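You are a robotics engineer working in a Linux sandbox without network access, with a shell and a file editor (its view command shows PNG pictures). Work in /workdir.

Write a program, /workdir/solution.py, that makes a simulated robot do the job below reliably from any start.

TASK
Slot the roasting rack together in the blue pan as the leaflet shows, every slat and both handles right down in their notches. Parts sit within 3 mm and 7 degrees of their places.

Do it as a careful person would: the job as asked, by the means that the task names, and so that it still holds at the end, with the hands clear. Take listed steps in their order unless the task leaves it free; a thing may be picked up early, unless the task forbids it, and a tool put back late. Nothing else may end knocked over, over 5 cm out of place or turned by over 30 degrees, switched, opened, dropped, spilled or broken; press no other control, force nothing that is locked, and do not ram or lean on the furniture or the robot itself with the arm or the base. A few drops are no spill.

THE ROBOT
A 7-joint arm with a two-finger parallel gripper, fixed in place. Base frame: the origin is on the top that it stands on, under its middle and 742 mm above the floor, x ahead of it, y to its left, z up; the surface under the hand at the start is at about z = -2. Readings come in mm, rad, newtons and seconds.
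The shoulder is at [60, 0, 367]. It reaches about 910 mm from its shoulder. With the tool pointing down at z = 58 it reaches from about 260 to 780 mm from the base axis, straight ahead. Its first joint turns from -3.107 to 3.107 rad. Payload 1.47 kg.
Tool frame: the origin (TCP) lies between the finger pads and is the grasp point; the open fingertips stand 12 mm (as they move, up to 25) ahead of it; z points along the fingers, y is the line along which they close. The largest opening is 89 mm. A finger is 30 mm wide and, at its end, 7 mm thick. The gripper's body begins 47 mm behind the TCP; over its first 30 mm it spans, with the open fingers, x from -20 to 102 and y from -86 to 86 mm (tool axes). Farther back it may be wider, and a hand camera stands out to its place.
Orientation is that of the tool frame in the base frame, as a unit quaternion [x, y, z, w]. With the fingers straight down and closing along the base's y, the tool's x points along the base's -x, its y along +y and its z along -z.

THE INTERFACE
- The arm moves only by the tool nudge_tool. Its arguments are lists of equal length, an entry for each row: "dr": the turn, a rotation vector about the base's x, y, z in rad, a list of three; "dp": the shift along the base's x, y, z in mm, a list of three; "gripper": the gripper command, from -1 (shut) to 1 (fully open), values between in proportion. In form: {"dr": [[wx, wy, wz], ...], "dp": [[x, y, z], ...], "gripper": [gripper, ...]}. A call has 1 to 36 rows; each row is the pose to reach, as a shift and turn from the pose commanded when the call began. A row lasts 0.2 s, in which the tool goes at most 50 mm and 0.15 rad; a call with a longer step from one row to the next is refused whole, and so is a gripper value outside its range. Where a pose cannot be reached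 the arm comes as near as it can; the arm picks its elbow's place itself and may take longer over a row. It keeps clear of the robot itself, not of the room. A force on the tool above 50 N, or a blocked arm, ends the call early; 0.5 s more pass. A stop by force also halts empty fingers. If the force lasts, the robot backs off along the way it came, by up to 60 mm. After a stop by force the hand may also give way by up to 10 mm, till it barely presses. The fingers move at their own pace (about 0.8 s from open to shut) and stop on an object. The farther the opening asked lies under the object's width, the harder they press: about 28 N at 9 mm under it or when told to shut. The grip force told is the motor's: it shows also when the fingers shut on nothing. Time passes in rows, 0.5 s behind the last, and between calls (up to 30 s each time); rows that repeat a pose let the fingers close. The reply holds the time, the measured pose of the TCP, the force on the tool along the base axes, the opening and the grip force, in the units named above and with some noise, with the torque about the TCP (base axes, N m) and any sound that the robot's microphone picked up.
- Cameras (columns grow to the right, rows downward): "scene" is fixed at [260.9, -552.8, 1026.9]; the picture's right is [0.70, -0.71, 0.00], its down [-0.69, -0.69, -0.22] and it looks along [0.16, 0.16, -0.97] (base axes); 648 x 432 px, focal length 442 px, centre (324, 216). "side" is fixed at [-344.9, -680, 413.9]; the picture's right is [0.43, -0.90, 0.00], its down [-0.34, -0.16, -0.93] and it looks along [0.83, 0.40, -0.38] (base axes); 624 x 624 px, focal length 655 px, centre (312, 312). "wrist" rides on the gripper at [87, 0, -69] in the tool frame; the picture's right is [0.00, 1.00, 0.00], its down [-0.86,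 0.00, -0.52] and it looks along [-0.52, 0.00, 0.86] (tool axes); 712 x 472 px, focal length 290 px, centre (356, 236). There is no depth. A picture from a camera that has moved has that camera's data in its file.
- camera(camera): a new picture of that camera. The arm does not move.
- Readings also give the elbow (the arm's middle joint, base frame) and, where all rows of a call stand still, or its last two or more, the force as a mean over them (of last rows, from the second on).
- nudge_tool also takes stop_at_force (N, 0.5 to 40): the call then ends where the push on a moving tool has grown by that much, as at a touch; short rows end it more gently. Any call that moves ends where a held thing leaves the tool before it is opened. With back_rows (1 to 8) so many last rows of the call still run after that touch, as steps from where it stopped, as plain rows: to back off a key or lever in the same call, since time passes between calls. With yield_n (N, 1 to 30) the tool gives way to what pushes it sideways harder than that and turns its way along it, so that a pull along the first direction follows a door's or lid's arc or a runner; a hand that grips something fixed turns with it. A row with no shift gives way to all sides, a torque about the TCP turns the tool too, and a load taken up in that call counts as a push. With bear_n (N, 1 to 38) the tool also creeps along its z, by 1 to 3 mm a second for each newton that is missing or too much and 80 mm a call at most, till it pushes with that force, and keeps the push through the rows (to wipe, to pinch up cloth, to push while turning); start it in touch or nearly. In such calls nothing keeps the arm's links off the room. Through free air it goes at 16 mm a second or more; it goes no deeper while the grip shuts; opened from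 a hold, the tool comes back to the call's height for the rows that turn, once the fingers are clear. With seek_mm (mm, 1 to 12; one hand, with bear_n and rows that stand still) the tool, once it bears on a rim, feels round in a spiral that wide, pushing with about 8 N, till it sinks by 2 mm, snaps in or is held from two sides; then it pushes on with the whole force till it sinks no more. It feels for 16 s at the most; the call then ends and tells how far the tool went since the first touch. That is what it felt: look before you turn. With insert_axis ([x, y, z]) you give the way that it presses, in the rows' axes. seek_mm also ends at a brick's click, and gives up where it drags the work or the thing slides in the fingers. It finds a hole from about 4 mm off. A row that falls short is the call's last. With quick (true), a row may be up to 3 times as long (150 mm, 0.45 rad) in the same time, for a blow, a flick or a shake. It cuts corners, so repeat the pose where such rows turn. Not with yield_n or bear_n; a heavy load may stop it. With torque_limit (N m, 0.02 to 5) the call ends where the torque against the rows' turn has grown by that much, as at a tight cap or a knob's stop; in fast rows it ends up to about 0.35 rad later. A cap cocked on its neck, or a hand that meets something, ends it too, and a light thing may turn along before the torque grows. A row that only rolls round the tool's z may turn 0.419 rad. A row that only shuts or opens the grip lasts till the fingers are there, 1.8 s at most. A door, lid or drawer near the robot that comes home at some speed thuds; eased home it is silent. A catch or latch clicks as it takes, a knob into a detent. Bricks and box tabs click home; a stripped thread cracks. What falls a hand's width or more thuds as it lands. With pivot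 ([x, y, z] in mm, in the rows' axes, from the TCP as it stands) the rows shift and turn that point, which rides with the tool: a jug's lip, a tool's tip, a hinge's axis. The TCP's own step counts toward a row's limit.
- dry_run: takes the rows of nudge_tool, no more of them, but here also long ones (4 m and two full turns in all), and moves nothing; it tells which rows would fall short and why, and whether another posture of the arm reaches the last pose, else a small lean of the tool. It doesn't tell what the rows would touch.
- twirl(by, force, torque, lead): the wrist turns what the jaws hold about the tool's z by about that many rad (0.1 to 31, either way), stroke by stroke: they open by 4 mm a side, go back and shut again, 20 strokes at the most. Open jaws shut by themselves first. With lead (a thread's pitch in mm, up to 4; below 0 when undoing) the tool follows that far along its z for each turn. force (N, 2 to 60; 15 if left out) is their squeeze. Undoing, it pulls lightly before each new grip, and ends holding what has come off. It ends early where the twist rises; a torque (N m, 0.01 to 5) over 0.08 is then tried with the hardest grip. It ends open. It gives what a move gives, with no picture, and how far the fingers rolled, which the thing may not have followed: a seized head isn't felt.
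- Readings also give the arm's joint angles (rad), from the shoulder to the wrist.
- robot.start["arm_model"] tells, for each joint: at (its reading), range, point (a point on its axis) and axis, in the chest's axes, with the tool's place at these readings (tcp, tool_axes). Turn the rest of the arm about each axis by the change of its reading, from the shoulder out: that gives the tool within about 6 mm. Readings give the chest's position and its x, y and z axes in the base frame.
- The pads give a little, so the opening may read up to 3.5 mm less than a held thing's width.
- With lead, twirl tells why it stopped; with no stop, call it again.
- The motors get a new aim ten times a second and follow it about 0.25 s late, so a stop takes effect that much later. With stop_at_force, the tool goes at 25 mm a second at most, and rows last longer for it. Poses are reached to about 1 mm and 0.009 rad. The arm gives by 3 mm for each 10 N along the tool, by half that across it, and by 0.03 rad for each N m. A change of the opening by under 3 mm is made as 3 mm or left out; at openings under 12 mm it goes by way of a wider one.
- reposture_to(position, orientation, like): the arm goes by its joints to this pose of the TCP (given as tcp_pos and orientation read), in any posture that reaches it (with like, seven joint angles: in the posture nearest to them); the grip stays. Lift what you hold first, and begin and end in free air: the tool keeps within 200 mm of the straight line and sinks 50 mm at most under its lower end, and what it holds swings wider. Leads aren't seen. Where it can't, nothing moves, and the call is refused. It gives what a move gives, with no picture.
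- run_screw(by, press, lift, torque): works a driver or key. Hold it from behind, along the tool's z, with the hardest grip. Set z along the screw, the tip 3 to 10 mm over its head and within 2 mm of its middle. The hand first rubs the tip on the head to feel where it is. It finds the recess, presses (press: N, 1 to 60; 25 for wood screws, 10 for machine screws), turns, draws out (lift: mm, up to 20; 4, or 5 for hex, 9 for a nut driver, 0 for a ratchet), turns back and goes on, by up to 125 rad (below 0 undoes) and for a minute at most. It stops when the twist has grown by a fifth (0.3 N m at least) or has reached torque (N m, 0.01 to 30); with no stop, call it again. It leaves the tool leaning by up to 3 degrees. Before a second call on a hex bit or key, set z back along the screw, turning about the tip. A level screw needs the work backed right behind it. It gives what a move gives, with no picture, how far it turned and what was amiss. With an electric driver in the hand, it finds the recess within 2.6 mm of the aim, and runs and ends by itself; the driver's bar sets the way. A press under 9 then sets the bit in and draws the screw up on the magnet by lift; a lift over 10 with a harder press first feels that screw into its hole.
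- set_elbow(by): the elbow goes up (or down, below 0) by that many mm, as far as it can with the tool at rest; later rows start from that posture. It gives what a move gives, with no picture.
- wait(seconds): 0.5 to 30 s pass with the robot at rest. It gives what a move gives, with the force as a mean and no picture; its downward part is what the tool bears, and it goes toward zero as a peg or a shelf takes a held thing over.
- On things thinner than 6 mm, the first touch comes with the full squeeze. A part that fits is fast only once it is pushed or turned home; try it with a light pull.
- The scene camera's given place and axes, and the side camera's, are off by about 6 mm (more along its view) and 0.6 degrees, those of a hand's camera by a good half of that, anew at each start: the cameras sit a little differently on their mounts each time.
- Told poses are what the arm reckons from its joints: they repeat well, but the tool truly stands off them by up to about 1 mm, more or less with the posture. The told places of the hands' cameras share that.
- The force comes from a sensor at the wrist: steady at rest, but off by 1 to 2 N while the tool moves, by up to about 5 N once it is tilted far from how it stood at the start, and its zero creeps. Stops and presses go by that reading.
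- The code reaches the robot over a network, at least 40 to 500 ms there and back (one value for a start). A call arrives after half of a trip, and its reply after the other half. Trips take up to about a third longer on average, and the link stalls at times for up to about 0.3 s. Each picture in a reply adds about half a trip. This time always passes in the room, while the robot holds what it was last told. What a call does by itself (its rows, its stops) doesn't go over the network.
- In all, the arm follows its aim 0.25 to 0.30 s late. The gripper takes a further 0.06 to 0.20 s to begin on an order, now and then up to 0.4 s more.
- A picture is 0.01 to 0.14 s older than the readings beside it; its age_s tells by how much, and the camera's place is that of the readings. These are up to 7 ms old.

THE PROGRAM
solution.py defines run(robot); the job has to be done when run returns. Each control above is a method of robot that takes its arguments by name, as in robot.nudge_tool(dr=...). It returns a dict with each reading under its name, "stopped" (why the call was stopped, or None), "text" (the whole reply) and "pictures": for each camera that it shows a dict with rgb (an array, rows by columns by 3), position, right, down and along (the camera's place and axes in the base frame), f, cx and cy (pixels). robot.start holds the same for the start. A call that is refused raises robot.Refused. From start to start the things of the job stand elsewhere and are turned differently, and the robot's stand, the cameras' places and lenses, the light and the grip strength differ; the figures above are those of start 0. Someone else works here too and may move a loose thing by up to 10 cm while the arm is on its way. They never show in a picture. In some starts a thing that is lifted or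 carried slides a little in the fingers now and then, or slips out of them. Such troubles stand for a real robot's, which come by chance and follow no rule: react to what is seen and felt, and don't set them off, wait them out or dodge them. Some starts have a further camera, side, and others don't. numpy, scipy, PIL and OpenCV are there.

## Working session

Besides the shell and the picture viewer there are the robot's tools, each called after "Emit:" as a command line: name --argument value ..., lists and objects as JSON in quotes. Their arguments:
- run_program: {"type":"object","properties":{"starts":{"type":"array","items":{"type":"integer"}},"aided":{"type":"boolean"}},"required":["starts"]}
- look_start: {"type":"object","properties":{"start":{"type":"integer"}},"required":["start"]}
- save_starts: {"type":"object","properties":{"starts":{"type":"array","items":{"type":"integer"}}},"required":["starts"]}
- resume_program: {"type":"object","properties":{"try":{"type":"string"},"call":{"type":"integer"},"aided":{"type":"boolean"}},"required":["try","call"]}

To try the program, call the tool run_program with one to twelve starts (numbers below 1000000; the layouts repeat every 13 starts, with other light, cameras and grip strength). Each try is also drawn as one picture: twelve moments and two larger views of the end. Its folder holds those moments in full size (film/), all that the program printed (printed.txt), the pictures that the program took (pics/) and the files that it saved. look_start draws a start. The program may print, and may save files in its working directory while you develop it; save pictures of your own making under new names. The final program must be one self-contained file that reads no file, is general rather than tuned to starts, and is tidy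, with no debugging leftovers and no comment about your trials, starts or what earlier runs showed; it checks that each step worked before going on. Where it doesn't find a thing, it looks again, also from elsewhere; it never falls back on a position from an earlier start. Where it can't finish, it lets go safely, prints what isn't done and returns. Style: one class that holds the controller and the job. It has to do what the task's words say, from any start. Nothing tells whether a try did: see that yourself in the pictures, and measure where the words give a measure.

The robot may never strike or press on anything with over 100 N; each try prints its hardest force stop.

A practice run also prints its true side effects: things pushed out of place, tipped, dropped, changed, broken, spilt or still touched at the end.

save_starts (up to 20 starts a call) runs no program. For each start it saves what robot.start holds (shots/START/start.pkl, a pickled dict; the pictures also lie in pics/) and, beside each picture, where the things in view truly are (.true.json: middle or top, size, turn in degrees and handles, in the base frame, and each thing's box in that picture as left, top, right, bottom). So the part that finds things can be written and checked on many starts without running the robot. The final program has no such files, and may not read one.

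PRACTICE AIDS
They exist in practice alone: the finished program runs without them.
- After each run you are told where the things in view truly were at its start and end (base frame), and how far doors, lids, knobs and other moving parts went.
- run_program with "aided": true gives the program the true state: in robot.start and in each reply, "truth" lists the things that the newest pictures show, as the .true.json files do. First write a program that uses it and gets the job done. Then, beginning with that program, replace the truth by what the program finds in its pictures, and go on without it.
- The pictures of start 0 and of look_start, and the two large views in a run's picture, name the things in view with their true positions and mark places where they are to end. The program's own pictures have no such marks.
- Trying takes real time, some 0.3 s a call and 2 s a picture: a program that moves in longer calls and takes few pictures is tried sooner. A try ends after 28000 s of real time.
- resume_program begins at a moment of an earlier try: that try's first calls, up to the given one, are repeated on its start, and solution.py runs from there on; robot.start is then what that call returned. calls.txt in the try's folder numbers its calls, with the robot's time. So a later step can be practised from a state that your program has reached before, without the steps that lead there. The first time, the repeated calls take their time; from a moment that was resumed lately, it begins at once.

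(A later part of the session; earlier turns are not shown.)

View /workdir/v/a.png

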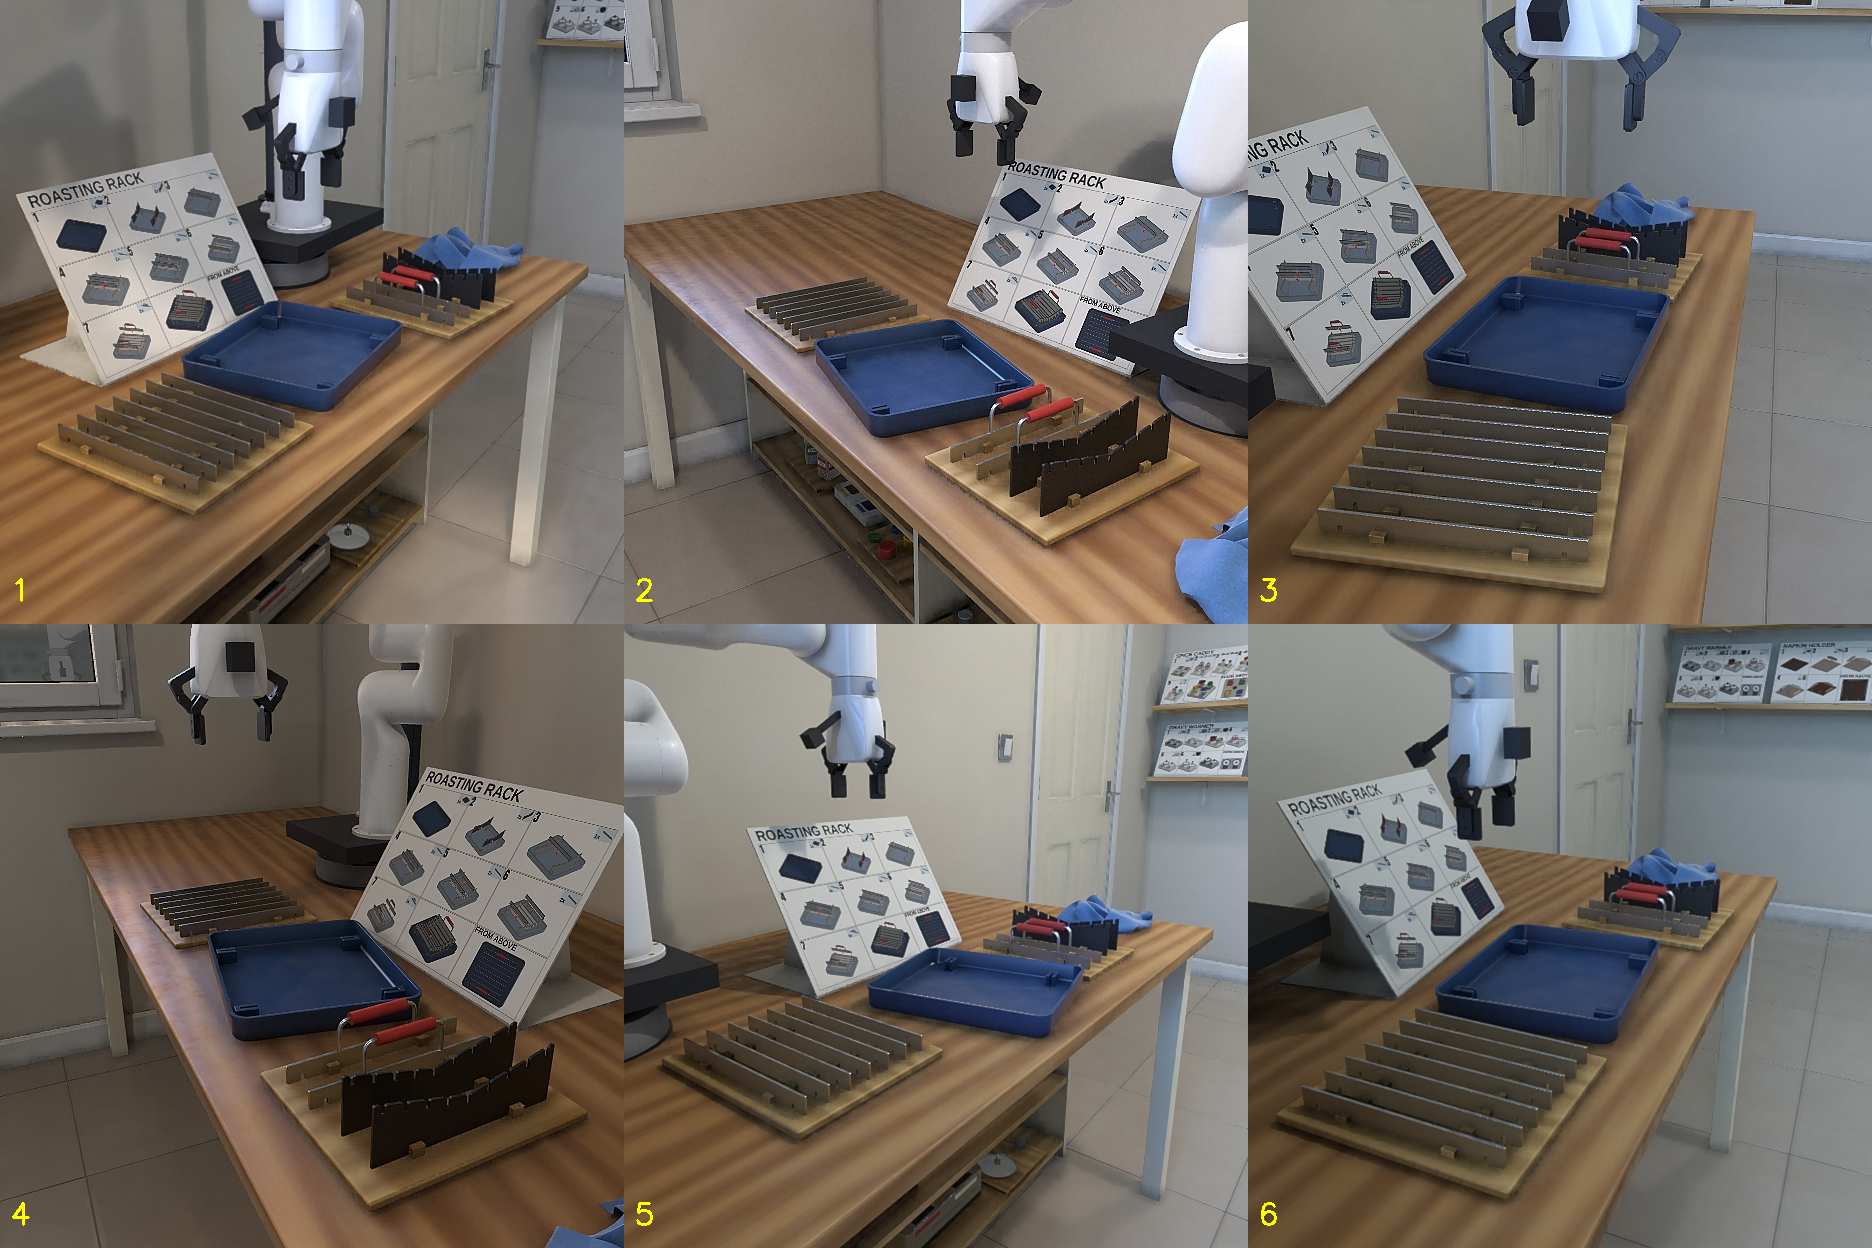

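View /workdir/v/b.png

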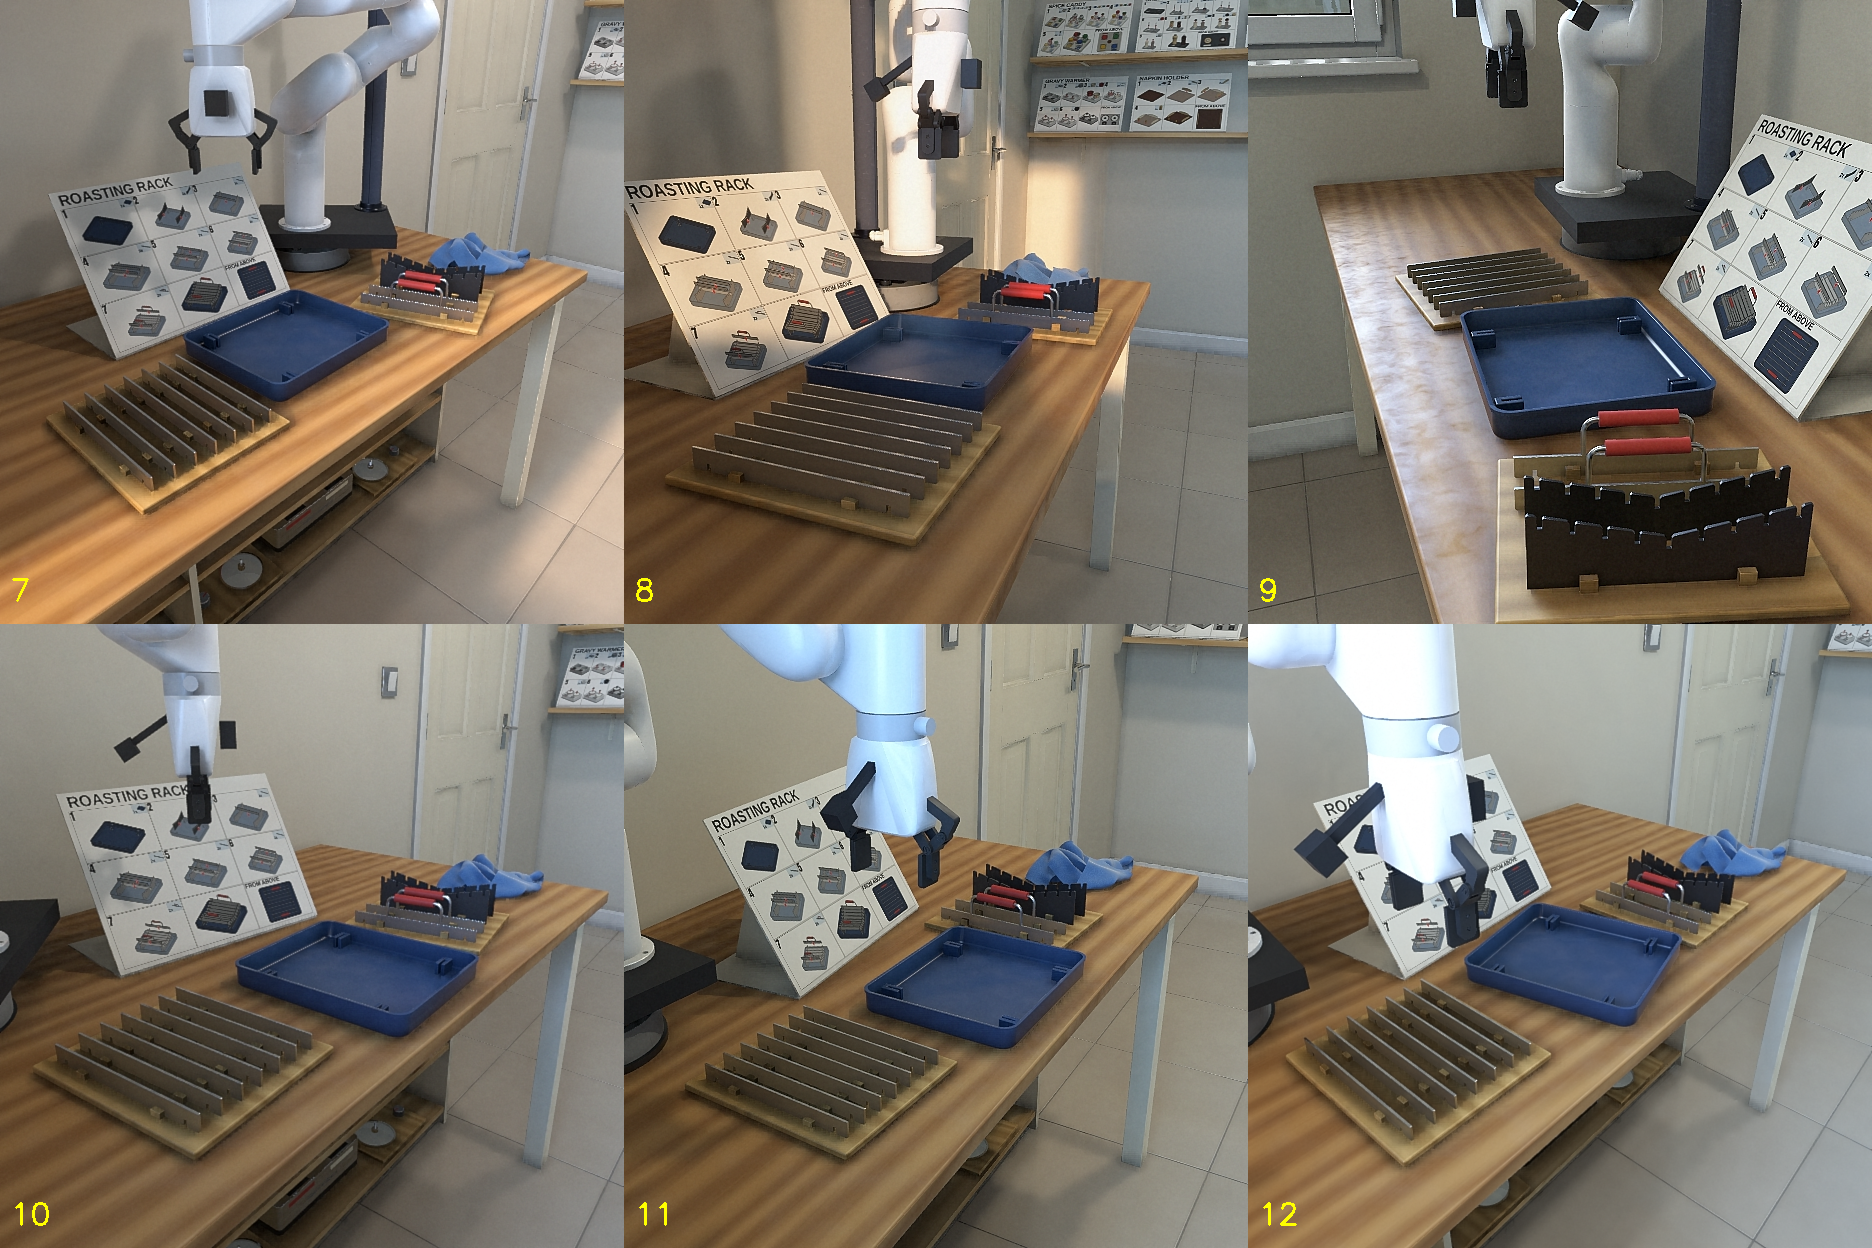

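View /workdir/v/c.png

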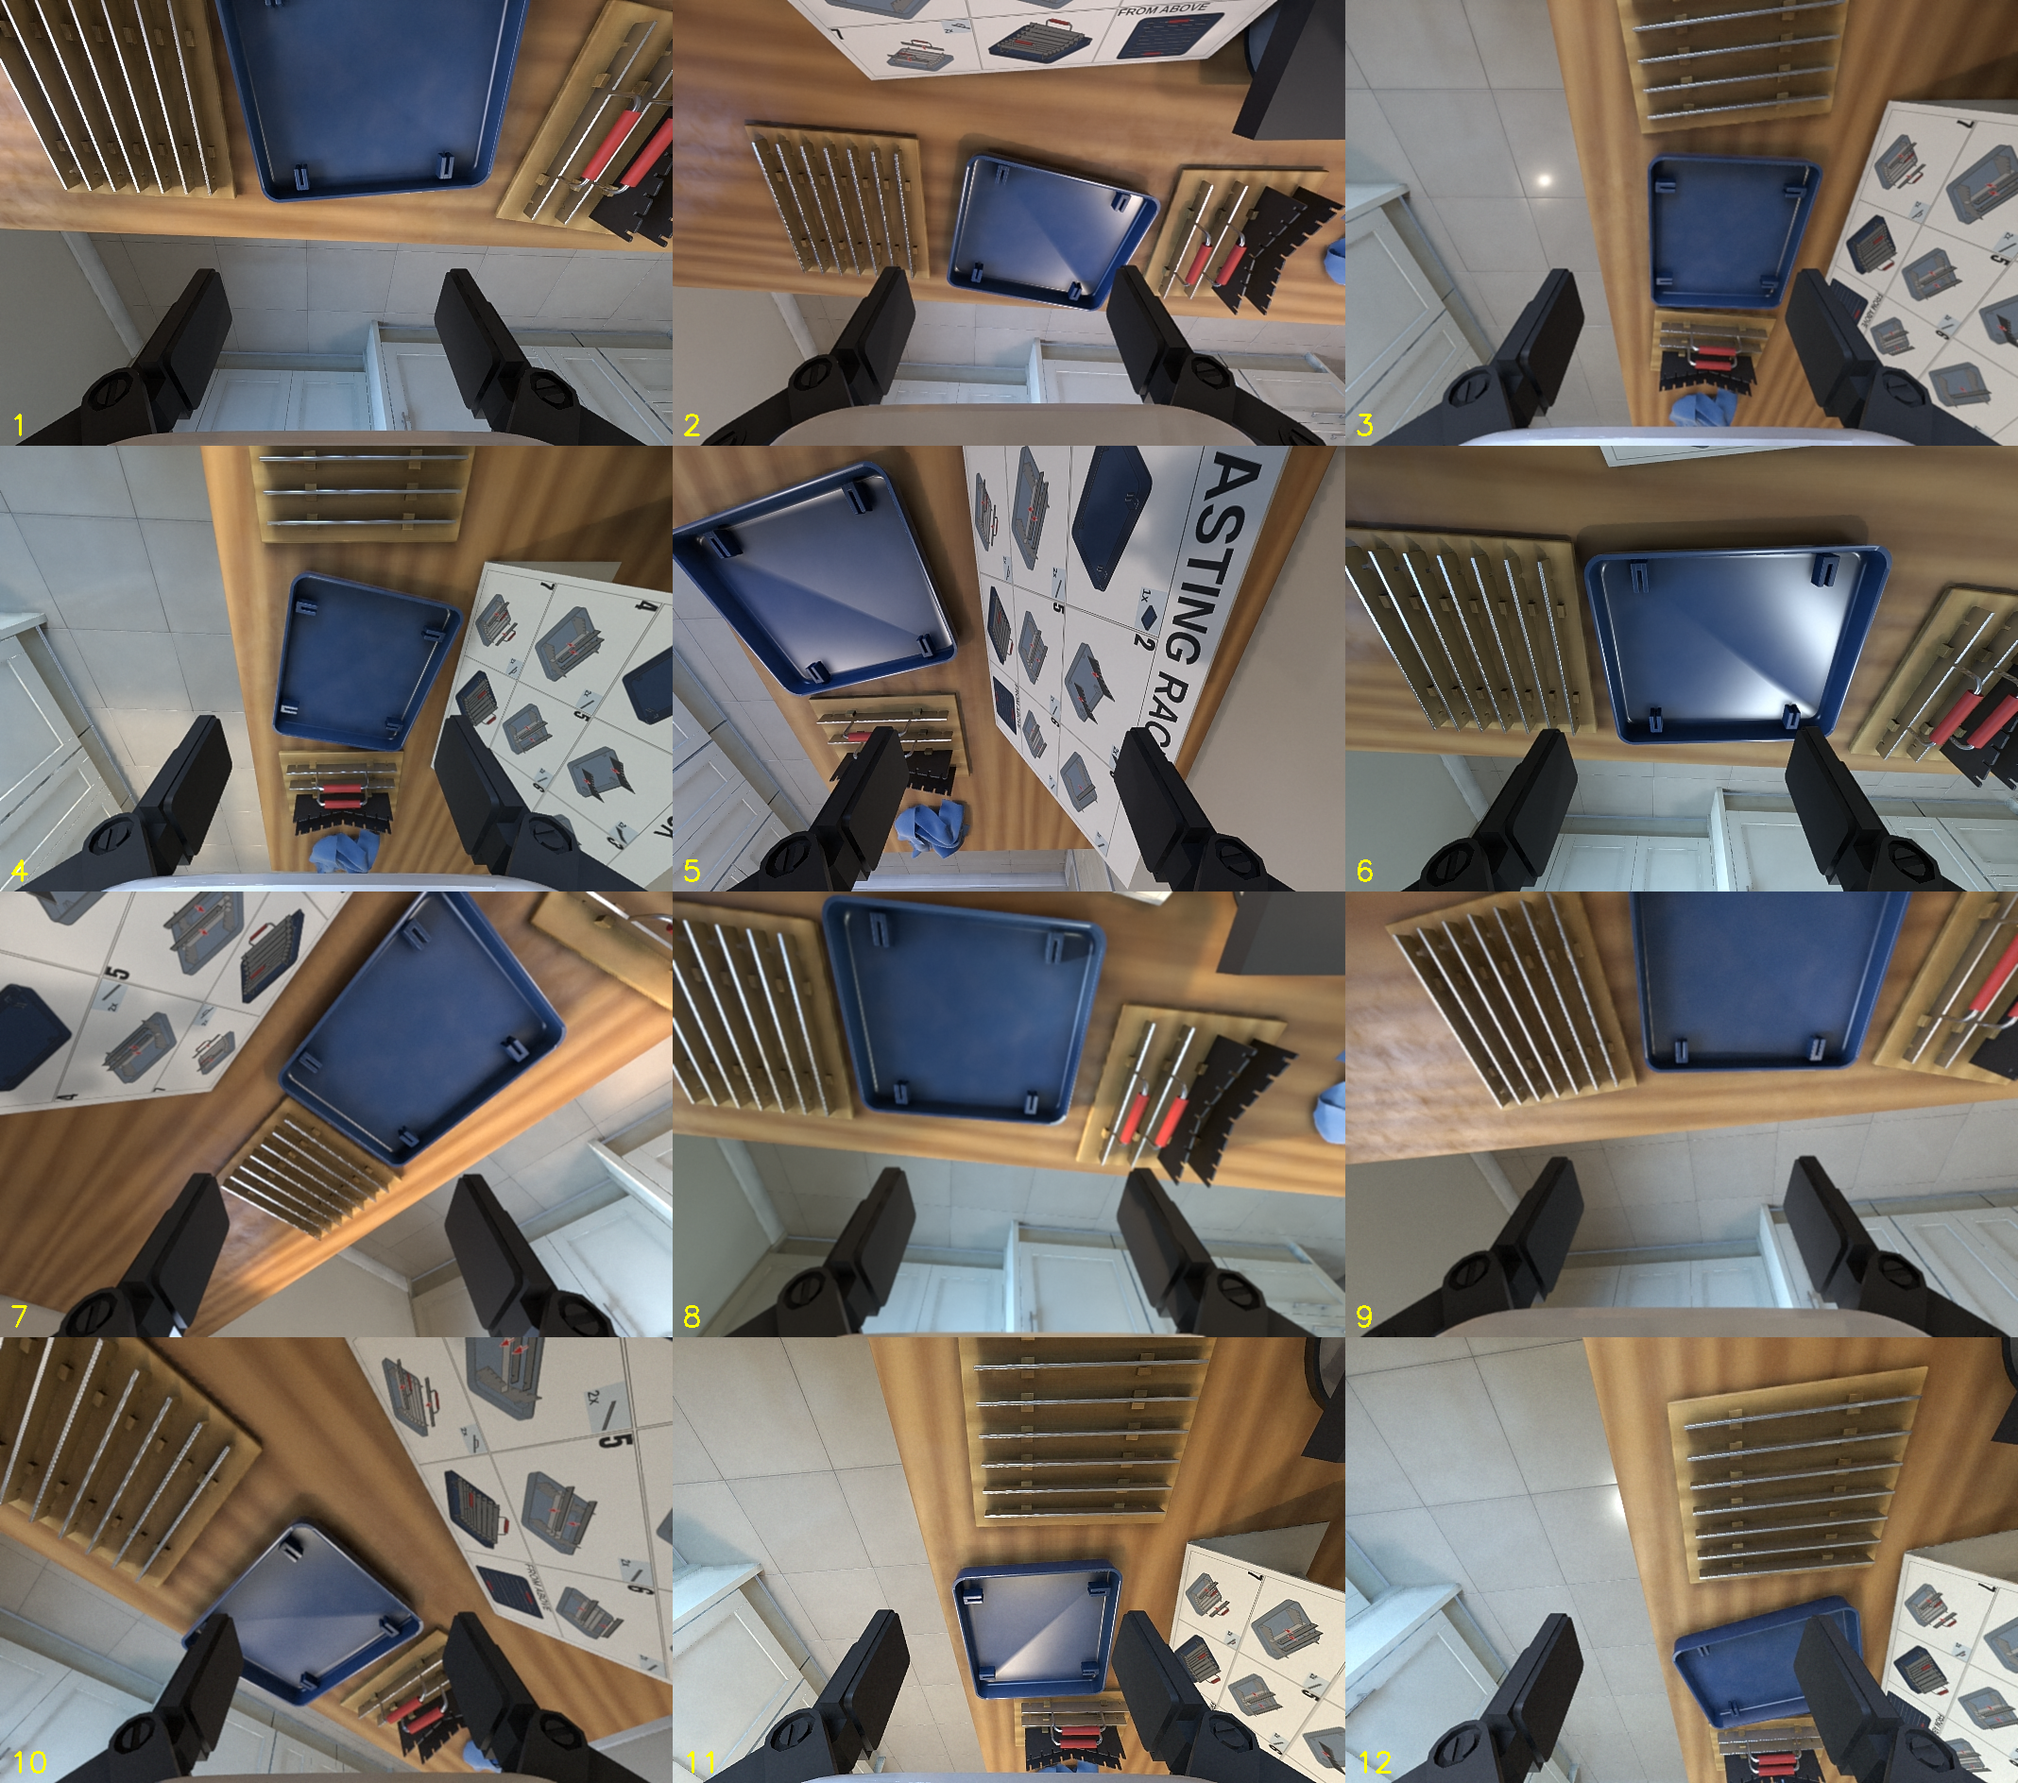

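```bash
cd /workdir; mkdir -p dev; cat > dev/base.py <<'EOF'
import numpy as np, pickle, time
from scipy.spatial.transform import Rotation as Rot

def down(yaw_deg):
    """tool pointing down, tool x along given azimuth"""
    a=np.radians(yaw_deg); x=np.array([np.cos(a),np.sin(a),0]); z=np.array([0,0,-1.])
    return np.column_stack([x,np.cross(z,x),z])
def rot(ax,deg):
    ax=np.array(ax,float); return Rot.from_rotvec(ax/np.linalg.norm(ax)*np.radians(deg)).as_matrix()
class B:
    def __init__(s,robot):
        s.r=robot; s.last=robot.start; s.sync(); s.g=1.0; s.shots=[]
    def sync(s):
        s.p=np.array(s.last['tcp_pos'],float); s.R=Rot.from_quat(s.last['orientation']).as_matrix()
    def meas(s):
        return np.array(s.last['tcp_pos'],float),Rot.from_quat(s.last['orientation']).as_matrix()
    def go(s,p=None,R=None,g=None,step=40,rstep=0.13,hold=0,quiet=False,**kw):
        p=s.p if p is None else np.array(p,float); R=s.R if R is None else R
        if g is not None: s.g=g
        dp=p-s.p; dr=Rot.from_matrix(R@s.R.T).as_rotvec()
        n=int(max(1,np.ceil(np.linalg.norm(dp)/step),np.ceil(np.linalg.norm(dr)/rstep)))
        f=[(i+1)/n for i in range(n)]+[1]*hold
        s.last=s.r.nudge_tool(dr=[(dr*k).tolist() for k in f],dp=[(dp*k).tolist() for k in f],gripper=[s.g]*len(f),**kw)
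        s.p,s.R=p,R
        mp,mR=s.meas()
        if not quiet: print('go',np.round(p,1),'err',np.round(mp-p,2),np.round(np.degrees(Rot.from_matrix(mR@R.T).as_rotvec()),2),'F',s.last['ft_force'],'T',s.last['torque'],'op',s.last['opening'],s.last['finger_force'],'q',s.last['joint angles'],'t',s.last['clock'],s.last['stopped'])
        if s.last['stopped']: s.sync()
        return s.last
    def shot(s,cam='wrist',tag=''):
        o=s.r.camera(camera=cam)
        s.shots.append(dict(tag=tag,cam=cam,pic=o['pictures'][cam],last={k:v for k,v in s.last.items() if k!='pictures'},o={k:v for k,v in o.items() if k!='pictures'}))
        return o
    def save(s,name='shots.pkl'):
        pickle.dump(s.shots,open(name,'wb'))
EOF
cat > dev/e1.py <<'EOF'
def run(robot):
    b=B(robot)
    print([k for k in dir(robot) if not k.startswith('_')])
    o=b.go([455,-100,380])
    print(o.keys(), list(o['pictures'])); print(o['text'])
    print(robot.dry_run(dr=[[0,0,0]]*2,dp=[[0,-200,0],[360,-250,-300]],gripper=[1,1]))
    b.go([455,-300,380])
    b.go([455,-300,380],down(-90))
    R=rot([1,0,0],25)@down(-90)
    b.go([490,-190,260],R); o=b.shot(); print(o.keys()); print(o['text'])
    for x in (380,490,590):
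        b.go([x,-120,260],R); b.shot()
        b.go([x,-170,170],R); b.shot()
        b.go([x,-170,260],R)
    b.go([456,-300,200],down(-90)); b.shot()
    b.save()
EOF
cat dev/base.py dev/e1.py > solution.py
```

```text
(no output)
```

Emit:
run_program --starts '[0]' --aided true

```text
start 0: the program ran to its end; ended at 22 s after 23 calls; force stops 0; side effects: none; picture: runs/002_start0/film.png
truly, at the start (base frame, mm): blue roasting pan middle [456.0, -351.0, 16.0], turned -10.0 degrees; notched plate middle [771.0, -346.0, 43.0], turned 87.0 degrees; notched plate middle [821.0, -348.0, 43.0], turned 87.0 degrees; red lifting handle middle [672.0, -341.0, 43.0], turned 87.0 degrees; steel slat middle [43.0, -311.0, 21.0], turned 93.0 degrees; steel slat middle [74.0, -309.0, 21.0], turned 93.0 degrees; steel slat middle [105.0, -307.0, 21.0], turned 93.0 degrees; steel slat middle [136.0, -306.0, 21.0], turned 93.0 degrees; steel slat middle [167.0, -304.0, 21.0], turned 93.0 degrees; steel slat middle [198.0, -303.0, 21.0], turned 93.0 degrees; steel slat middle [229.0, -301.0, 21.0], turned 93.0 degrees; red lifting handle middle [722.0, -343.0, 43.0], turned 87.0 degrees; rack leaflet middle [490.0, -50.0, 131.0], turned -1.0 degrees
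truly, at the end (base frame, mm): blue roasting pan middle [456.0, -351.0, 16.0], turned -10.0 degrees; notched plate middle [771.0, -346.0, 43.0], turned 87.0 degrees; notched plate middle [821.0, -348.0, 43.0], turned 87.0 degrees; red lifting handle middle [672.0, -341.0, 43.0], turned 87.0 degrees; steel slat middle [43.0, -311.0, 21.0], turned 93.0 degrees; steel slat middle [74.0, -309.0, 21.0], turned 93.0 degrees; steel slat middle [105.0, -307.0, 21.0], turned 93.0 degrees; steel slat middle [136.0, -306.0, 21.0], turned 93.0 degrees; steel slat middle [167.0, -304.0, 21.0], turned 93.0 degrees; steel slat middle [198.0, -303.0, 21.0], turned 93.0 degrees; steel slat middle [229.0, -301.0, 21.0], turned 93.0 degrees; red lifting handle middle [722.0, -343.0, 43.0], turned 87.0 degrees; rack leaflet middle [490.0, -50.0, 131.0], turned -1.0 degrees; plate board middle [746.0, -344.0, 10.0], turned -3.0 degrees; slat board middle [136.0, -306.0, 8.0], turned 3.0 degrees
-0.1  0.3  0.1] [ 0.34 -0.11  0.11] F [0.3, 0.0, -0.3] T [0.01, 0.04, 0.0] op 88.9 0.0 q [1.356, -1.15, -1.21, 1.721, -1.079, 1.829, -3.061] t 3.3 None
go [ 455. -300.  380.] err [-0.3  0.7 -0.4] [  0.27  -0.09 -82.89] F [0.2, -0.1, -0.1] T [0.02, 0.03, 0.0] op 88.9 0.0 q [1.686, -1.655, -0.775, 1.695, -1.56, 2.367, -3.056] t 4.4 None
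go [ 490. -190.  260.] err [-0.2  0.6  0.1] [ -0.25  34.69 -75.09] F [0.0, -0.5, 0.2] T [0.05, 0.0, -0.01] op 88.9 0.2 q [1.573, -1.836, -1.093, 1.833, -1.265, 1.977, -2.901] t 6.1 None
dict_keys(['stopped', 'text', 'taken', 'truth', 'pictures'])
taken
go [ 380. -120.  260.] err [-0.9  0.3 -0.4] [-4.000e-02  3.491e+01 -7.523e+01] F [-0.1, -0.2, 0.3] T [0.01, -0.01, 0.0] op 88.9 0.1 q [1.171, -1.777, -1.203, 2.33, -1.049, 1.801, -2.789] t 7.9 None
go [ 380. -170.  170.] err [-0.3  0.7  0. ] [-6.00e-02  3.52e+01 -7.49e+01] F [0.1, -0.1, 0.3] T [0.02, 0.01, 0.0] op 88.9 0.0 q [1.054, -1.765, -1.45, 2.29, -1.204, 1.693, -3.011] t 9.4 None
go [ 380. -170.  260.] err [-0.6  0.5  0.6] [ -0.16  34.94 -75.  ] F [0.0, 0.0, 0.2] T [-0.01, 0.0, -0.01] op 88.9 0.0 q [1.119, -1.663, -1.239, 2.222, -1.005, 1.777, -2.948] t 11.0 None
go [ 490. -120.  260.] err [-0.2  0.6 -0.4] [ -0.4   35.22 -74.95] F [-0.1, 0.0, 0.2] T [0.0, -0.01, 0.0] op 88.9 0.1 q [1.485, -1.571, -1.306, 2.002, -1.049, 1.648, -2.843] t 12.4 None
go [ 490. -170.  170.] err [-0.6  0.3 -0.5] [-6.00e-02  3.52e+01 -7.49e+01] F [0.0, -0.1, 0.5] T [-0.01, 0.01, 0.01] op 88.9 0.1 q [1.421, -1.669, -1.468, 1.963, -1.196, 1.593, -3.0] t 13.9 None
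go [ 490. -170.  260.] err [-0.1  0.9 -0.3] [-4.000e-02  3.506e+01 -7.506e+01] F [0.0, -0.3, 0.4] T [0.01, 0.0, 0.0] op 88.9 0.0 q [1.461, -1.56, -1.309, 1.902, -1.047, 1.696, -2.953] t 15.4 None
go [ 590. -120.  260.] err [ 0.6 -0.2  0.4] [ -0.23  35.22 -75.05] F [-0.4, 0.0, 0.2] T [-0.01, -0.05, -0.03] op 88.9 0.0 q [1.808, -1.501, -1.363, 1.613, -1.073, 1.639, -2.915] t 16.7 None
go [ 590. -170.  170.] err [-0.4  0.8 -0.5] [-6.00e-02  3.52e+01 -7.49e+01] F [-0.2, 0.5, 0.6] T [-0.1, -0.03, 0.0] op 88.9 0.1 q [1.759, -1.62, -1.477, 1.58, -1.189, 1.578, -3.054] t 18.2 None
go [ 590. -170.  260.] err [0.  0.8 0. ] [ -0.14  35.12 -74.94] F [-0.3, 0.5, 0.4] T [-0.09, -0.03, -0.02] op 88.9 0.1 q [1.792, -1.487, -1.372, 1.51, -1.066, 1.682, -3.023] t 19.9 None
go [ 456. -300.  200.] err [15.  15.8  6.7] [  2.74   2.04 -82.75] F [0.3, 0.0, 0.1] T [-0.03, 0.03, 0.01] op 88.9 0.1 q [1.435, -1.778, -1.218, 1.941, -1.59, 1.957, -3.063] t 21.6 None
```

```bash
cd /workdir; ls runs/002_start0 runs/002_start0/*/; head -c 3500 runs/002_start0/printed.txt; echo; cut -c1-200 runs/002_start0/calls.txt | head -12
```

```text
runs/002_start0:
calls.txt
film
film.png
pics
printed.txt
shots.pkl
solution.py

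runs/002_start0/film/:
00_0s.png
01_0s.png
02_6s.png
03_6s.png
04_6s.png
05_12s.png
06_12s.png
07_18s.png
08_18s.png
09_18s.png
10_22s.png
11_22s.png

runs/002_start0/pics/:
000_scene.json
000_scene.png
000_side.json
000_side.png
000_wrist.json
000_wrist.png
007_wrist.json
007_wrist.png
009_wrist.json
009_wrist.png
011_wrist.json
011_wrist.png
015_wrist.json
015_wrist.png
017_wrist.json
017_wrist.png
020_wrist.json
020_wrist.png
023_wrist.json
023_wrist.png
026_wrist.json
026_wrist.png
['Refused', 'start']
go [ 455. -100.  380.] err [-0.8 -0.5  0.6] [ 0.23 -0.11 -0.  ] F [0.1, 0.1, 0.0] T [-0.01, 0.01, 0.0] op 88.9 0.1 q [1.304, -0.894, -1.1, 2.075, -0.766, 1.574, -2.731] t 1.4 None
dict_keys(['stopped', 'text', 'clock', 'tcp_pos', 'orientation', 'ft_force', 'torque', 'opening', 'finger_force', 'joint angles', 'elbow', "joints allow a turn about the tool's z of", 'chest position', 'chest axes', 'truth', 'pictures']) []
clock: 1.4
tcp_pos: [454.2, -100.5, 380.6]
orientation: [0.001, 1.0, 0.002, 0.001]
ft_force: [0.1, 0.1, 0.0]
torque: [-0.01, 0.01, 0.0]
opening: 88.9
finger_force: 0.1
joint angles: [1.304, -0.894, -1.1, 2.075, -0.766, 1.574, -2.731]
elbow: [49.1, -218.0, 569.0]
joints allow a turn about the tool's z of: [6.283, -0.524]
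chest position: [0.1, 0.1, 367.0]
chest axes: [[1.0, 0.0, 0.0], [0.0, 1.0, 0.0], [0.0, 0.0, 1.0]]
{'stopped': None, 'text': 'would fall short: row 2 (row 2: joint 7 at its end (1 is at the shoulder); short by 307.0 mm and 0.0 rad; no clear posture reaches the last pose from here)', 'would fall short': 'row 2 (row 2: joint 7 at its end (1 is at the shoulder); short by 307.0 mm and 0.0 rad; no clear posture reaches the last pose from here)', 'truth': [{'name': 'blue roasting pan', 'centre': [456.0, -351.0, 16.0], 'size': [290.0, 245.0, 36.0], 'yaw': -10.0, 'tilt': 0, 'foot_top_z': [-2.0, 34.0]}, {'name': 'notched plate', 'centre': [771.0, -346.0, 43.0], 'size': [212.0, 3.0, 66.0], 'yaw': 87.0, 'tilt': 0, 'foot_top_z': [10.0, 76.0]}, {'name': 'notched plate', 'centre': [821.0, -348.0, 43.0], 'size': [212.0, 3.0, 66.0], 'yaw': 87.0, 'tilt': 0, 'foot_top_z': [10.0, 76.0]}, {'name': 'red lifting handle', 'centre': [672.0, -341.0, 43.0], 'size': [228.0, 14.0, 65.0], 'yaw': 87.0, 'tilt': 0, 'foot_top_z': [10.0, 75.0]}, {'name': 'steel slat', 'centre': [43.0, -311.0, 21.0], 'size': [228.0, 3.0, 22.0], 'yaw': 93.0, 'tilt': 0, 'foot_top_z': [10.0, 32.0]}, {'name': 'steel slat', 'centre': [74.0, -309.0, 21.0], 'size': [228.0, 3.0, 22.0], 'yaw': 93.0, 'tilt': 0, 'foot_top_z': [10.0, 32.0]}, {'name': 'steel slat', 'centre': [105.0, -307.0, 21.0], 'size': [228.0, 3.0, 22.0], 'yaw': 93.0, 'tilt': 0, 'foot_top_z': [10.0, 32.0]}, {'name': 'steel slat', 'centre': [136.0, -306.0, 21.0], 'size': [228.0, 3.0, 22.0], 'yaw': 93.0, 'tilt': 0, 'foot_top_z': [10.0, 32.0]}, {'name': 'steel slat', 'centre': [167.0, -304.0, 21.0], 'size': [228.0, 3.0, 22.0], 'yaw': 93.0, 'tilt': 0, 'foot_top_z': [10.0, 32.0]}, {'name': 'steel slat', 'centre': [198.0, -303.0, 21.0], 'size': [228.0, 3.0, 22.0], 'yaw':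 93.0, 'tilt': 0, 'foot_top_z': [10.0, 32.0]}, {'name': 'steel slat', 'centre': [229.0, -301.0, 21.0], 'size': [228.0, 3.0, 22.0], 'yaw': 93.0, 'tilt': 0, 'foot_top_z': [10.0, 32.0]}, {'name': 'red lifting handle', 'centre': [722.0, -343.0, 43.0], 'size': [228.0, 14.0, 65.0], 'yaw': 87.0, 'tilt': 0, 'foot_top_z': [10.0, 75.0]}, {'name': 'rack leaflet', 'centre': [490.0, -50.0, 131.0], 'size': [420.0, 193.0, 265.0], 'yaw': -1.0, 'tilt': 0, 'foot_top_z': [-2.0, 264.0]}], 'pictures': {}}
go [ 455. -300.  380.] err [-0.1  0.3  0.1] [ 0.34 -0.11  0.11] F [0.3, 0.0, -0.3] T [0.01, 0.04, 0.0] op 88.9 0.0 q [1.356, -1.15, -1.21, 1.721, -1.079, 1.829, -3.061] t 3.3 None
go [ 455. -300.  380.] err [-0.3  0.7 -0.4] [  0.27  -0.09 -82.89] F [0.2, -0.1, -0.1] T [0.02, 0.03, 0.0] op 88.9 0.0 q [1.686, -1.655, -0.775, 1.695, -1.56, 2.367, -3.056] t 4.4 None
go [ 490. -190.  260.] err [-0.2  0.6  0.1] [ -0.25  34.69 -75.09] F [0.0, -0.5, 
1 1.4 s nudge_tool
2 1.6 s dry_run
3 3.3 s nudge_tool
4 4.4 s nudge_tool
5 6.1 s nudge_tool
6 6.2 s camera
7 7.9 s nudge_tool
8 8.1 s camera
9 9.4 s nudge_tool
10 9.6 s camera
11 11.0 s nudge_tool
12 12.4 s nudge_tool
```

View /workdir/runs/002_start0/film.png

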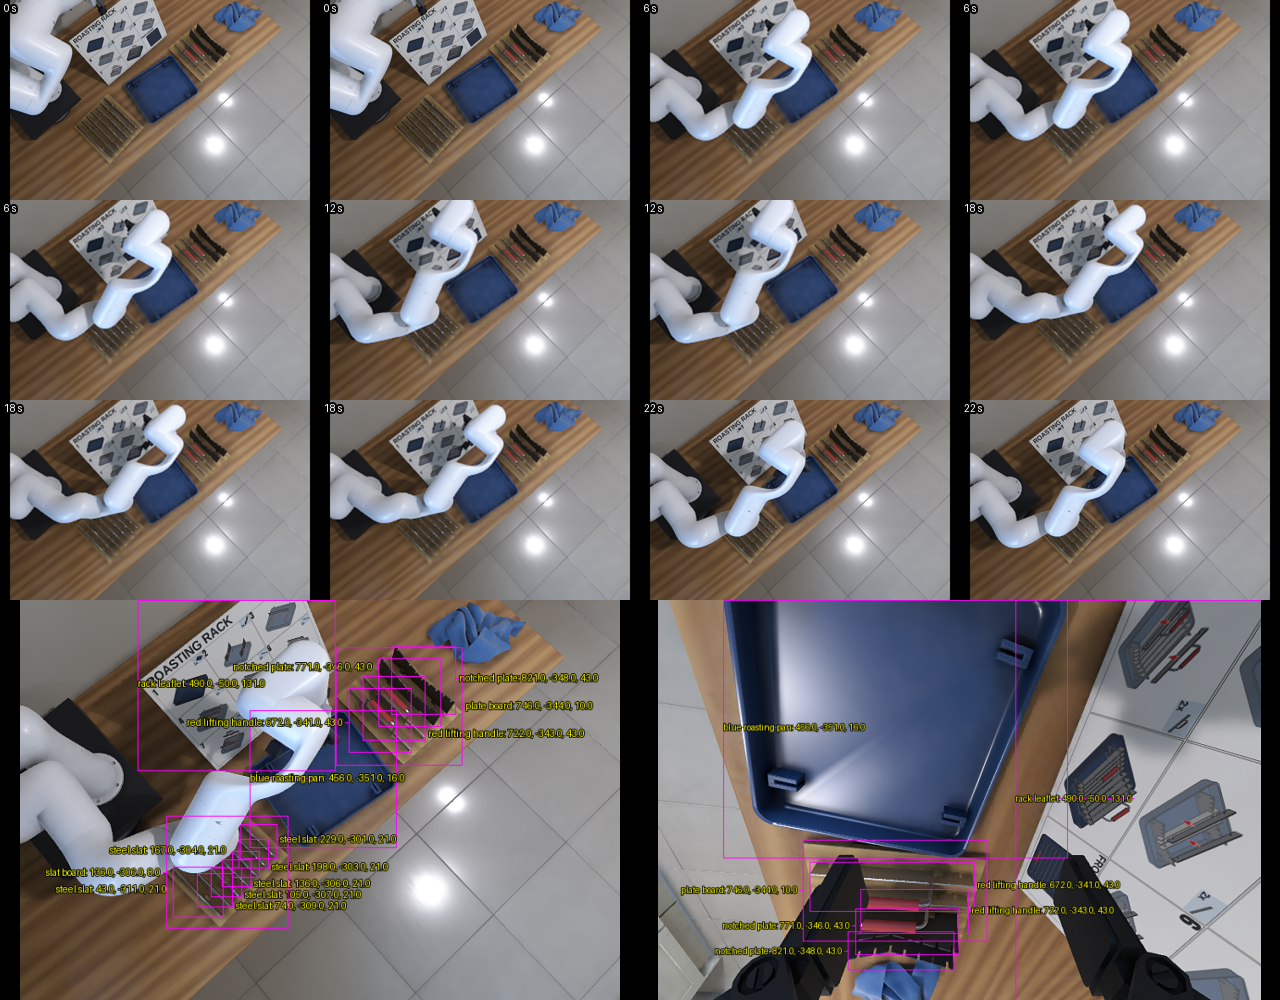

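```bash
cd /workdir; cat >> dev/base.py <<'EOF'

SH=np.array([60.,0,367])
def wrap(a): return (a+np.pi)%(2*np.pi)-np.pi
def split(R):
    z=R[:,2]; ax=np.cross([0,0,-1.],z); n=np.linalg.norm(ax)
    t=ax/n*np.arctan2(n,-z[2]) if n>1e-9 else np.zeros(3)
    x=Rot.from_rotvec(-t).apply(R[:,0]); return t,np.arctan2(x[1],x[0])
def travel(s,p,R,g=None,quiet=False,hold=1):
    p=np.array(p,float)
    if g is not None: s.g=g
    def cyl(p,R):
        d=p-SH; th=np.arctan2(d[1],d[0]); t,az=split(R)
        return np.r_[np.hypot(d[0],d[1]),th,p[2],wrap(th-az),t]
    a,c=cyl(s.p,s.R),cyl(p,R)
    def pose(k):
        v=a+(c-a)*k
        return np.array([60+v[0]*np.cos(v[1]),v[0]*np.sin(v[1]),v[2]]),Rot.from_rotvec(v[4:]).as_matrix()@down(np.degrees(v[1]-v[3]))
    n=1
    while True:
        P=[pose(k/n) for k in range(n+1)]
        if all(np.linalg.norm(P[i+1][0]-P[i][0])<45 and Rot.from_matrix(P[i+1][1]@P[i][1].T).magnitude()<0.14 for i in range(n)): break
        n+=1
    P=P[1:]+[P[-1]]*hold
    while P:
        Q,P=P[:36],P[36:]
        s.last=s.r.nudge_tool(dr=[Rot.from_matrix(r@s.R.T).as_rotvec().tolist() for _,r in Q],dp=[(q-s.p).tolist() for q,_ in Q],gripper=[s.g]*len(Q))
        s.p,s.R=Q[-1]
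    mp,mR=s.meas()
    if not quiet: print('tr',np.round(p,1),'err',np.round(mp-p,2),np.round(np.degrees(Rot.from_matrix(mR@R.T).as_rotvec()),2),'F',s.last['ft_force'],'q',s.last['joint angles'],'t',s.last['clock'],s.last['stopped'])
    if s.last['stopped']: s.sync()
B.travel=travel
np.set_printoptions(suppress=True,linewidth=200)
EOF
cat > dev/e2.py <<'EOF'
def run(robot):
    b=B(robot)
    def look(c,R,tag):
        # camera place c
        p=np.array(c)-R@np.array([87,0,-69.])
        b.travel(p,R); b.shot(tag=tag)
    b.travel([300,-360,320],down(0))
    R=rot([0,1,0],25)@down(0)
    look([230,-361,300],R,'leaf')
    look([130,-470,290],R,'leaf'); look([130,-361,290],R,'leaf'); look([130,-250,290],R,'leaf')
    look([185,-280,215],R,'leaf'); look([185,-361,200],R,'leaf'); look([185,-470,200],R,'leaf')
    b.travel([325,-334,200],down(0))
    for az in (-14,-104,-194):
        b.travel([325,-334,160],rot([-np.sin(np.radians(az)),np.cos(np.radians(az)),0],-15)@down(az)); b.shot(tag='pan')
    u=np.array([np.cos(np.radians(76)),np.sin(np.radians(76)),0]); v=np.array([u[1],-u[0],0]); c=np.array([325,-334,0])
    b.travel(c+u*100+v*70+[0,0,65],down(-14)); b.shot(tag='block')
    b.travel(c-u*100+v*70+[0,0,65],down(-14)); b.shot(tag='block')
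    b.travel(c-u*100-v*70+[0,0,65],down(-14)); b.shot(tag='block')
    b.travel(c-u*80+v*90+[0,0,65],down(-104)); b.shot(tag='block')
    b.travel(c+u*80+v*90+[0,0,65],down(-104)); b.shot(tag='block')
    b.travel([325,-334,160],down(-90))
    b.travel([275,-620,160],down(-90)); b.shot(tag='slats')
    b.travel([300,-620,160],down(0)); b.shot(tag='slats')
    b.travel([330,-570,80],down(-5)); b.shot(tag='slats')
    R=rot([1,0,0],-30)@down(85)
    look([285,-420,110],R,'slats')
    look([365,-440,100],R,'slats')
    b.travel([335,-250,200],down(0))
    b.travel([380,-27,200],down(0)); b.shot(tag='plates')
    b.travel([335,-60,200],down(-90)); b.shot(tag='plates')
    R=rot([1,0,0],30)@down(-90)
    look([335,-260,130],R,'plates')
    look([410,-240,125],R,'plates')
    b.travel([335,-60,200],down(-90))
    b.travel([335,60,200],down(90)); b.shot(tag='plates')
    R=rot([1,0,0],-40)@down(90)
    look([337,210,130],R,'plates')
    look([337,190,80],R,'plates')
    look([400,190,80],R,'plates')
    b.travel([335,120,200],down(90))
    b.travel([400,100,100],down(0),g=-1)
    b.travel([400,110,28],down(0),g=-1)
    b.shot(tag='closed')
    b.go(b.p+[0,0,-20],stop_at_force=3,step=2)
    b.go(b.p+[0,0,5])
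    for i in range(6):
        b.go(b.p+[0,-6,0],stop_at_force=15,step=2)
    b.go(b.p+[0,10,0]); b.go(b.p+[0,0,100])
    b.save()
EOF
cat dev/base.py dev/e2.py > solution.py
```

```text
(no output)
```

Emit:
run_program --starts '[2]' --aided true

```text
start 2: the program ran to its end; ended at 100 s after 75 calls; force stops 0; side effects: none; picture: runs/003_start2/film.png
truly, at the start (base frame, mm): blue roasting pan middle [325.0, -334.0, 18.0], turned 76.0 degrees; notched plate middle [336.0, -2.0, 45.0], turned 179.0 degrees; notched plate middle [337.0, 48.0, 45.0], turned 179.0 degrees; red lifting handle middle [334.0, -102.0, 44.0], turned 179.0 degrees; steel slat middle [267.0, -740.0, 23.0], turned 175.0 degrees; steel slat middle [269.0, -709.0, 23.0], turned 175.0 degrees; steel slat middle [272.0, -678.0, 23.0], turned 175.0 degrees; steel slat middle [275.0, -647.0, 23.0], turned 175.0 degrees; steel slat middle [278.0, -616.0, 23.0], turned 175.0 degrees; steel slat middle [281.0, -585.0, 23.0], turned 175.0 degrees; steel slat middle [283.0, -555.0, 23.0], turned 175.0 degrees; red lifting handle middle [335.0, -52.0, 44.0], turned 179.0 degrees; rack leaflet middle [-23.0, -361.0, 132.0], turned 93.0 degrees; slat board middle [275.0, -647.0, 10.0], turned 85.0 degrees
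truly, at the end (base frame, mm): blue roasting pan middle [325.0, -334.0, 18.0], turned 76.0 degrees; notched plate middle [337.0, -6.0, 45.0], turned 178.0 degrees; notched plate middle [339.0, 44.0, 45.0], turned 177.0 degrees; red lifting handle middle [332.0, -106.0, 44.0], turned 178.0 degrees; steel slat middle [267.0, -740.0, 23.0], turned 175.0 degrees; steel slat middle [269.0, -709.0, 23.0], turned 175.0 degrees; steel slat middle [272.0, -678.0, 23.0], turned 175.0 degrees; steel slat middle [275.0, -647.0, 23.0], turned 175.0 degrees; steel slat middle [278.0, -616.0, 23.0], turned 175.0 degrees; steel slat middle [281.0, -585.0, 23.0], turned 175.0 degrees; steel slat middle [283.0, -555.0, 23.0], turned 175.0 degrees; red lifting handle middle [334.0, -56.0, 44.0], turned 178.0 degrees; plate board middle [336.0, -31.0, 12.0], turned 88.0 degrees; blue napkin middle [341.0, 266.0, 19.0], its own corners [[296.0, 164.0, 0.0], [252.0, 281.0, 1.0], [436.0, 338.0, 1.0], [358.0, 274.0, 44.0]], 24% lying open
76] t 81.6 None
tr [335. 120. 200.] err [-0.1 -0.1  0.3] [ 0.24 -0.08  0.16] F [-0.1, -0.1, 0.0] q [-0.272, -0.473, 0.738, 2.791, 0.461, 0.764, -1.508] t 83.6 None
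tr [400. 100. 100.] err [ 0.1 -0.5 -0.4] [0. 0. 0.] F [-0.1, -0.2, -0.1] q [-0.602, 0.246, 0.792, 2.644, -0.506, 0.367, 0.653] t 86.8 None
tr [400. 110.  28.] err [ 0.   0.  -0.3] [0.   0.11 0.11] F [-0.2, -0.3, -0.2] q [-0.26, 0.517, 0.394, 2.525, -0.97, 0.234, 1.044] t 88.0 None
go [400. 110.   8.] err [ 0.   0.3 16. ] [0.   0.   0.11] F [-0.2, -0.2, 0.2] T [0.04, -0.03, 0.01] op 0.0 20.3 q [-0.243, 0.529, 0.375, 2.519, -0.986, 0.225, 1.058] t 89.6 stopped in row 4: the force on the tool changed by as much as was asked; the commanded pose now lies on the row's line, as far along as the tool got
go [400.  110.3  29. ] err [ 0.2 -0.5 -0.2] [0. 0. 0.] F [0.2, -0.5, -0.5] T [0.07, 0.03, 0.01] op 0.0 20.1 q [-0.264, 0.511, 0.398, 2.529, -0.96, 0.234, 1.035] t 90.4 None
go [400.  104.3  29. ] err [ 0.2  0.1 -0.2] [0. 0. 0.] F [-0.3, -0.1, -0.2] T [0.01, -0.03, 0.0] op 0.0 20.6 q [-0.274, 0.51, 0.393, 2.534, -0.963, 0.229, 1.023] t 91.6 None
go [400.   98.3  29. ] err [ 0.1 -0.7 -0.4] [0. 0. 0.] F [0.0, -0.2, -0.2] T [0.04, 0.0, 0.01] op 0.0 20.6 q [-0.288, 0.506, 0.386, 2.539, -0.967, 0.223, 1.009] t 92.8 None
go [400.   92.3  29. ] err [0.1 3.  0. ] [-0.23 -0.    0.34] F [0.4, 6.1, -0.6] T [-0.23, -0.02, 0.03] op 0.0 20.4 q [-0.29, 0.503, 0.384, 2.541, -0.97, 0.225, 1.0] t 94.0 None
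go [400.   86.3  29. ] err [0.4 3.8 2.4] [-0.57 -0.34  0.34] F [-0.9, 7.8, 3.5] T [-0.46, -0.05, -0.01] op 0.0 20.3 q [-0.297, 0.489, 0.38, 2.548, -0.972, 0.227, 0.995] t 95.2 None
go [400.   80.3  29. ] err [1.  7.6 3.9] [-1.15 -0.46  0.34] F [0.5, -0.3, 0.0] T [0.06, 0.07, 0.01] op 0.0 20.4 q [-0.29, 0.48, 0.375, 2.552, -0.974, 0.23, 0.998] t 96.5 stopped in row 3: the force on the tool changed by as much as was asked; the commanded pose now lies on the row's line, as far along as the tool got
go [401.   81.9  32.9] err [-0.6  1.6  0.1] [0. 0. 0.] F [-0.9, 3.8, 2.1] T [-0.19, -0.02, -0.02] op 0.0 19.8 q [-0.295, 0.476, 0.368, 2.557, -0.977, 0.225, 0.99] t 97.8 None
go [401.   91.9  32.9] err [-0.8 -0.7 -0.7] [ 0.   -0.   -0.11] F [0.2, 0.0, -0.3] T [0.0, 0.04, 0.0] op 0.0 20.0 q [-0.276, 0.483, 0.37, 2.55, -0.974, 0.227, 1.009] t 98.6 None
go [401.   91.9 132.9] err [-0.6 -0.7 -0.5] [0.11 0.   0.  ] F [-0.1, 0.1, -0.4] T [-0.02, -0.01, 0.0] op 0.0 20.1 q [-0.731, 0.063, 0.976, 2.676, -0.169, 0.431, 0.389] t 99.8 None
```

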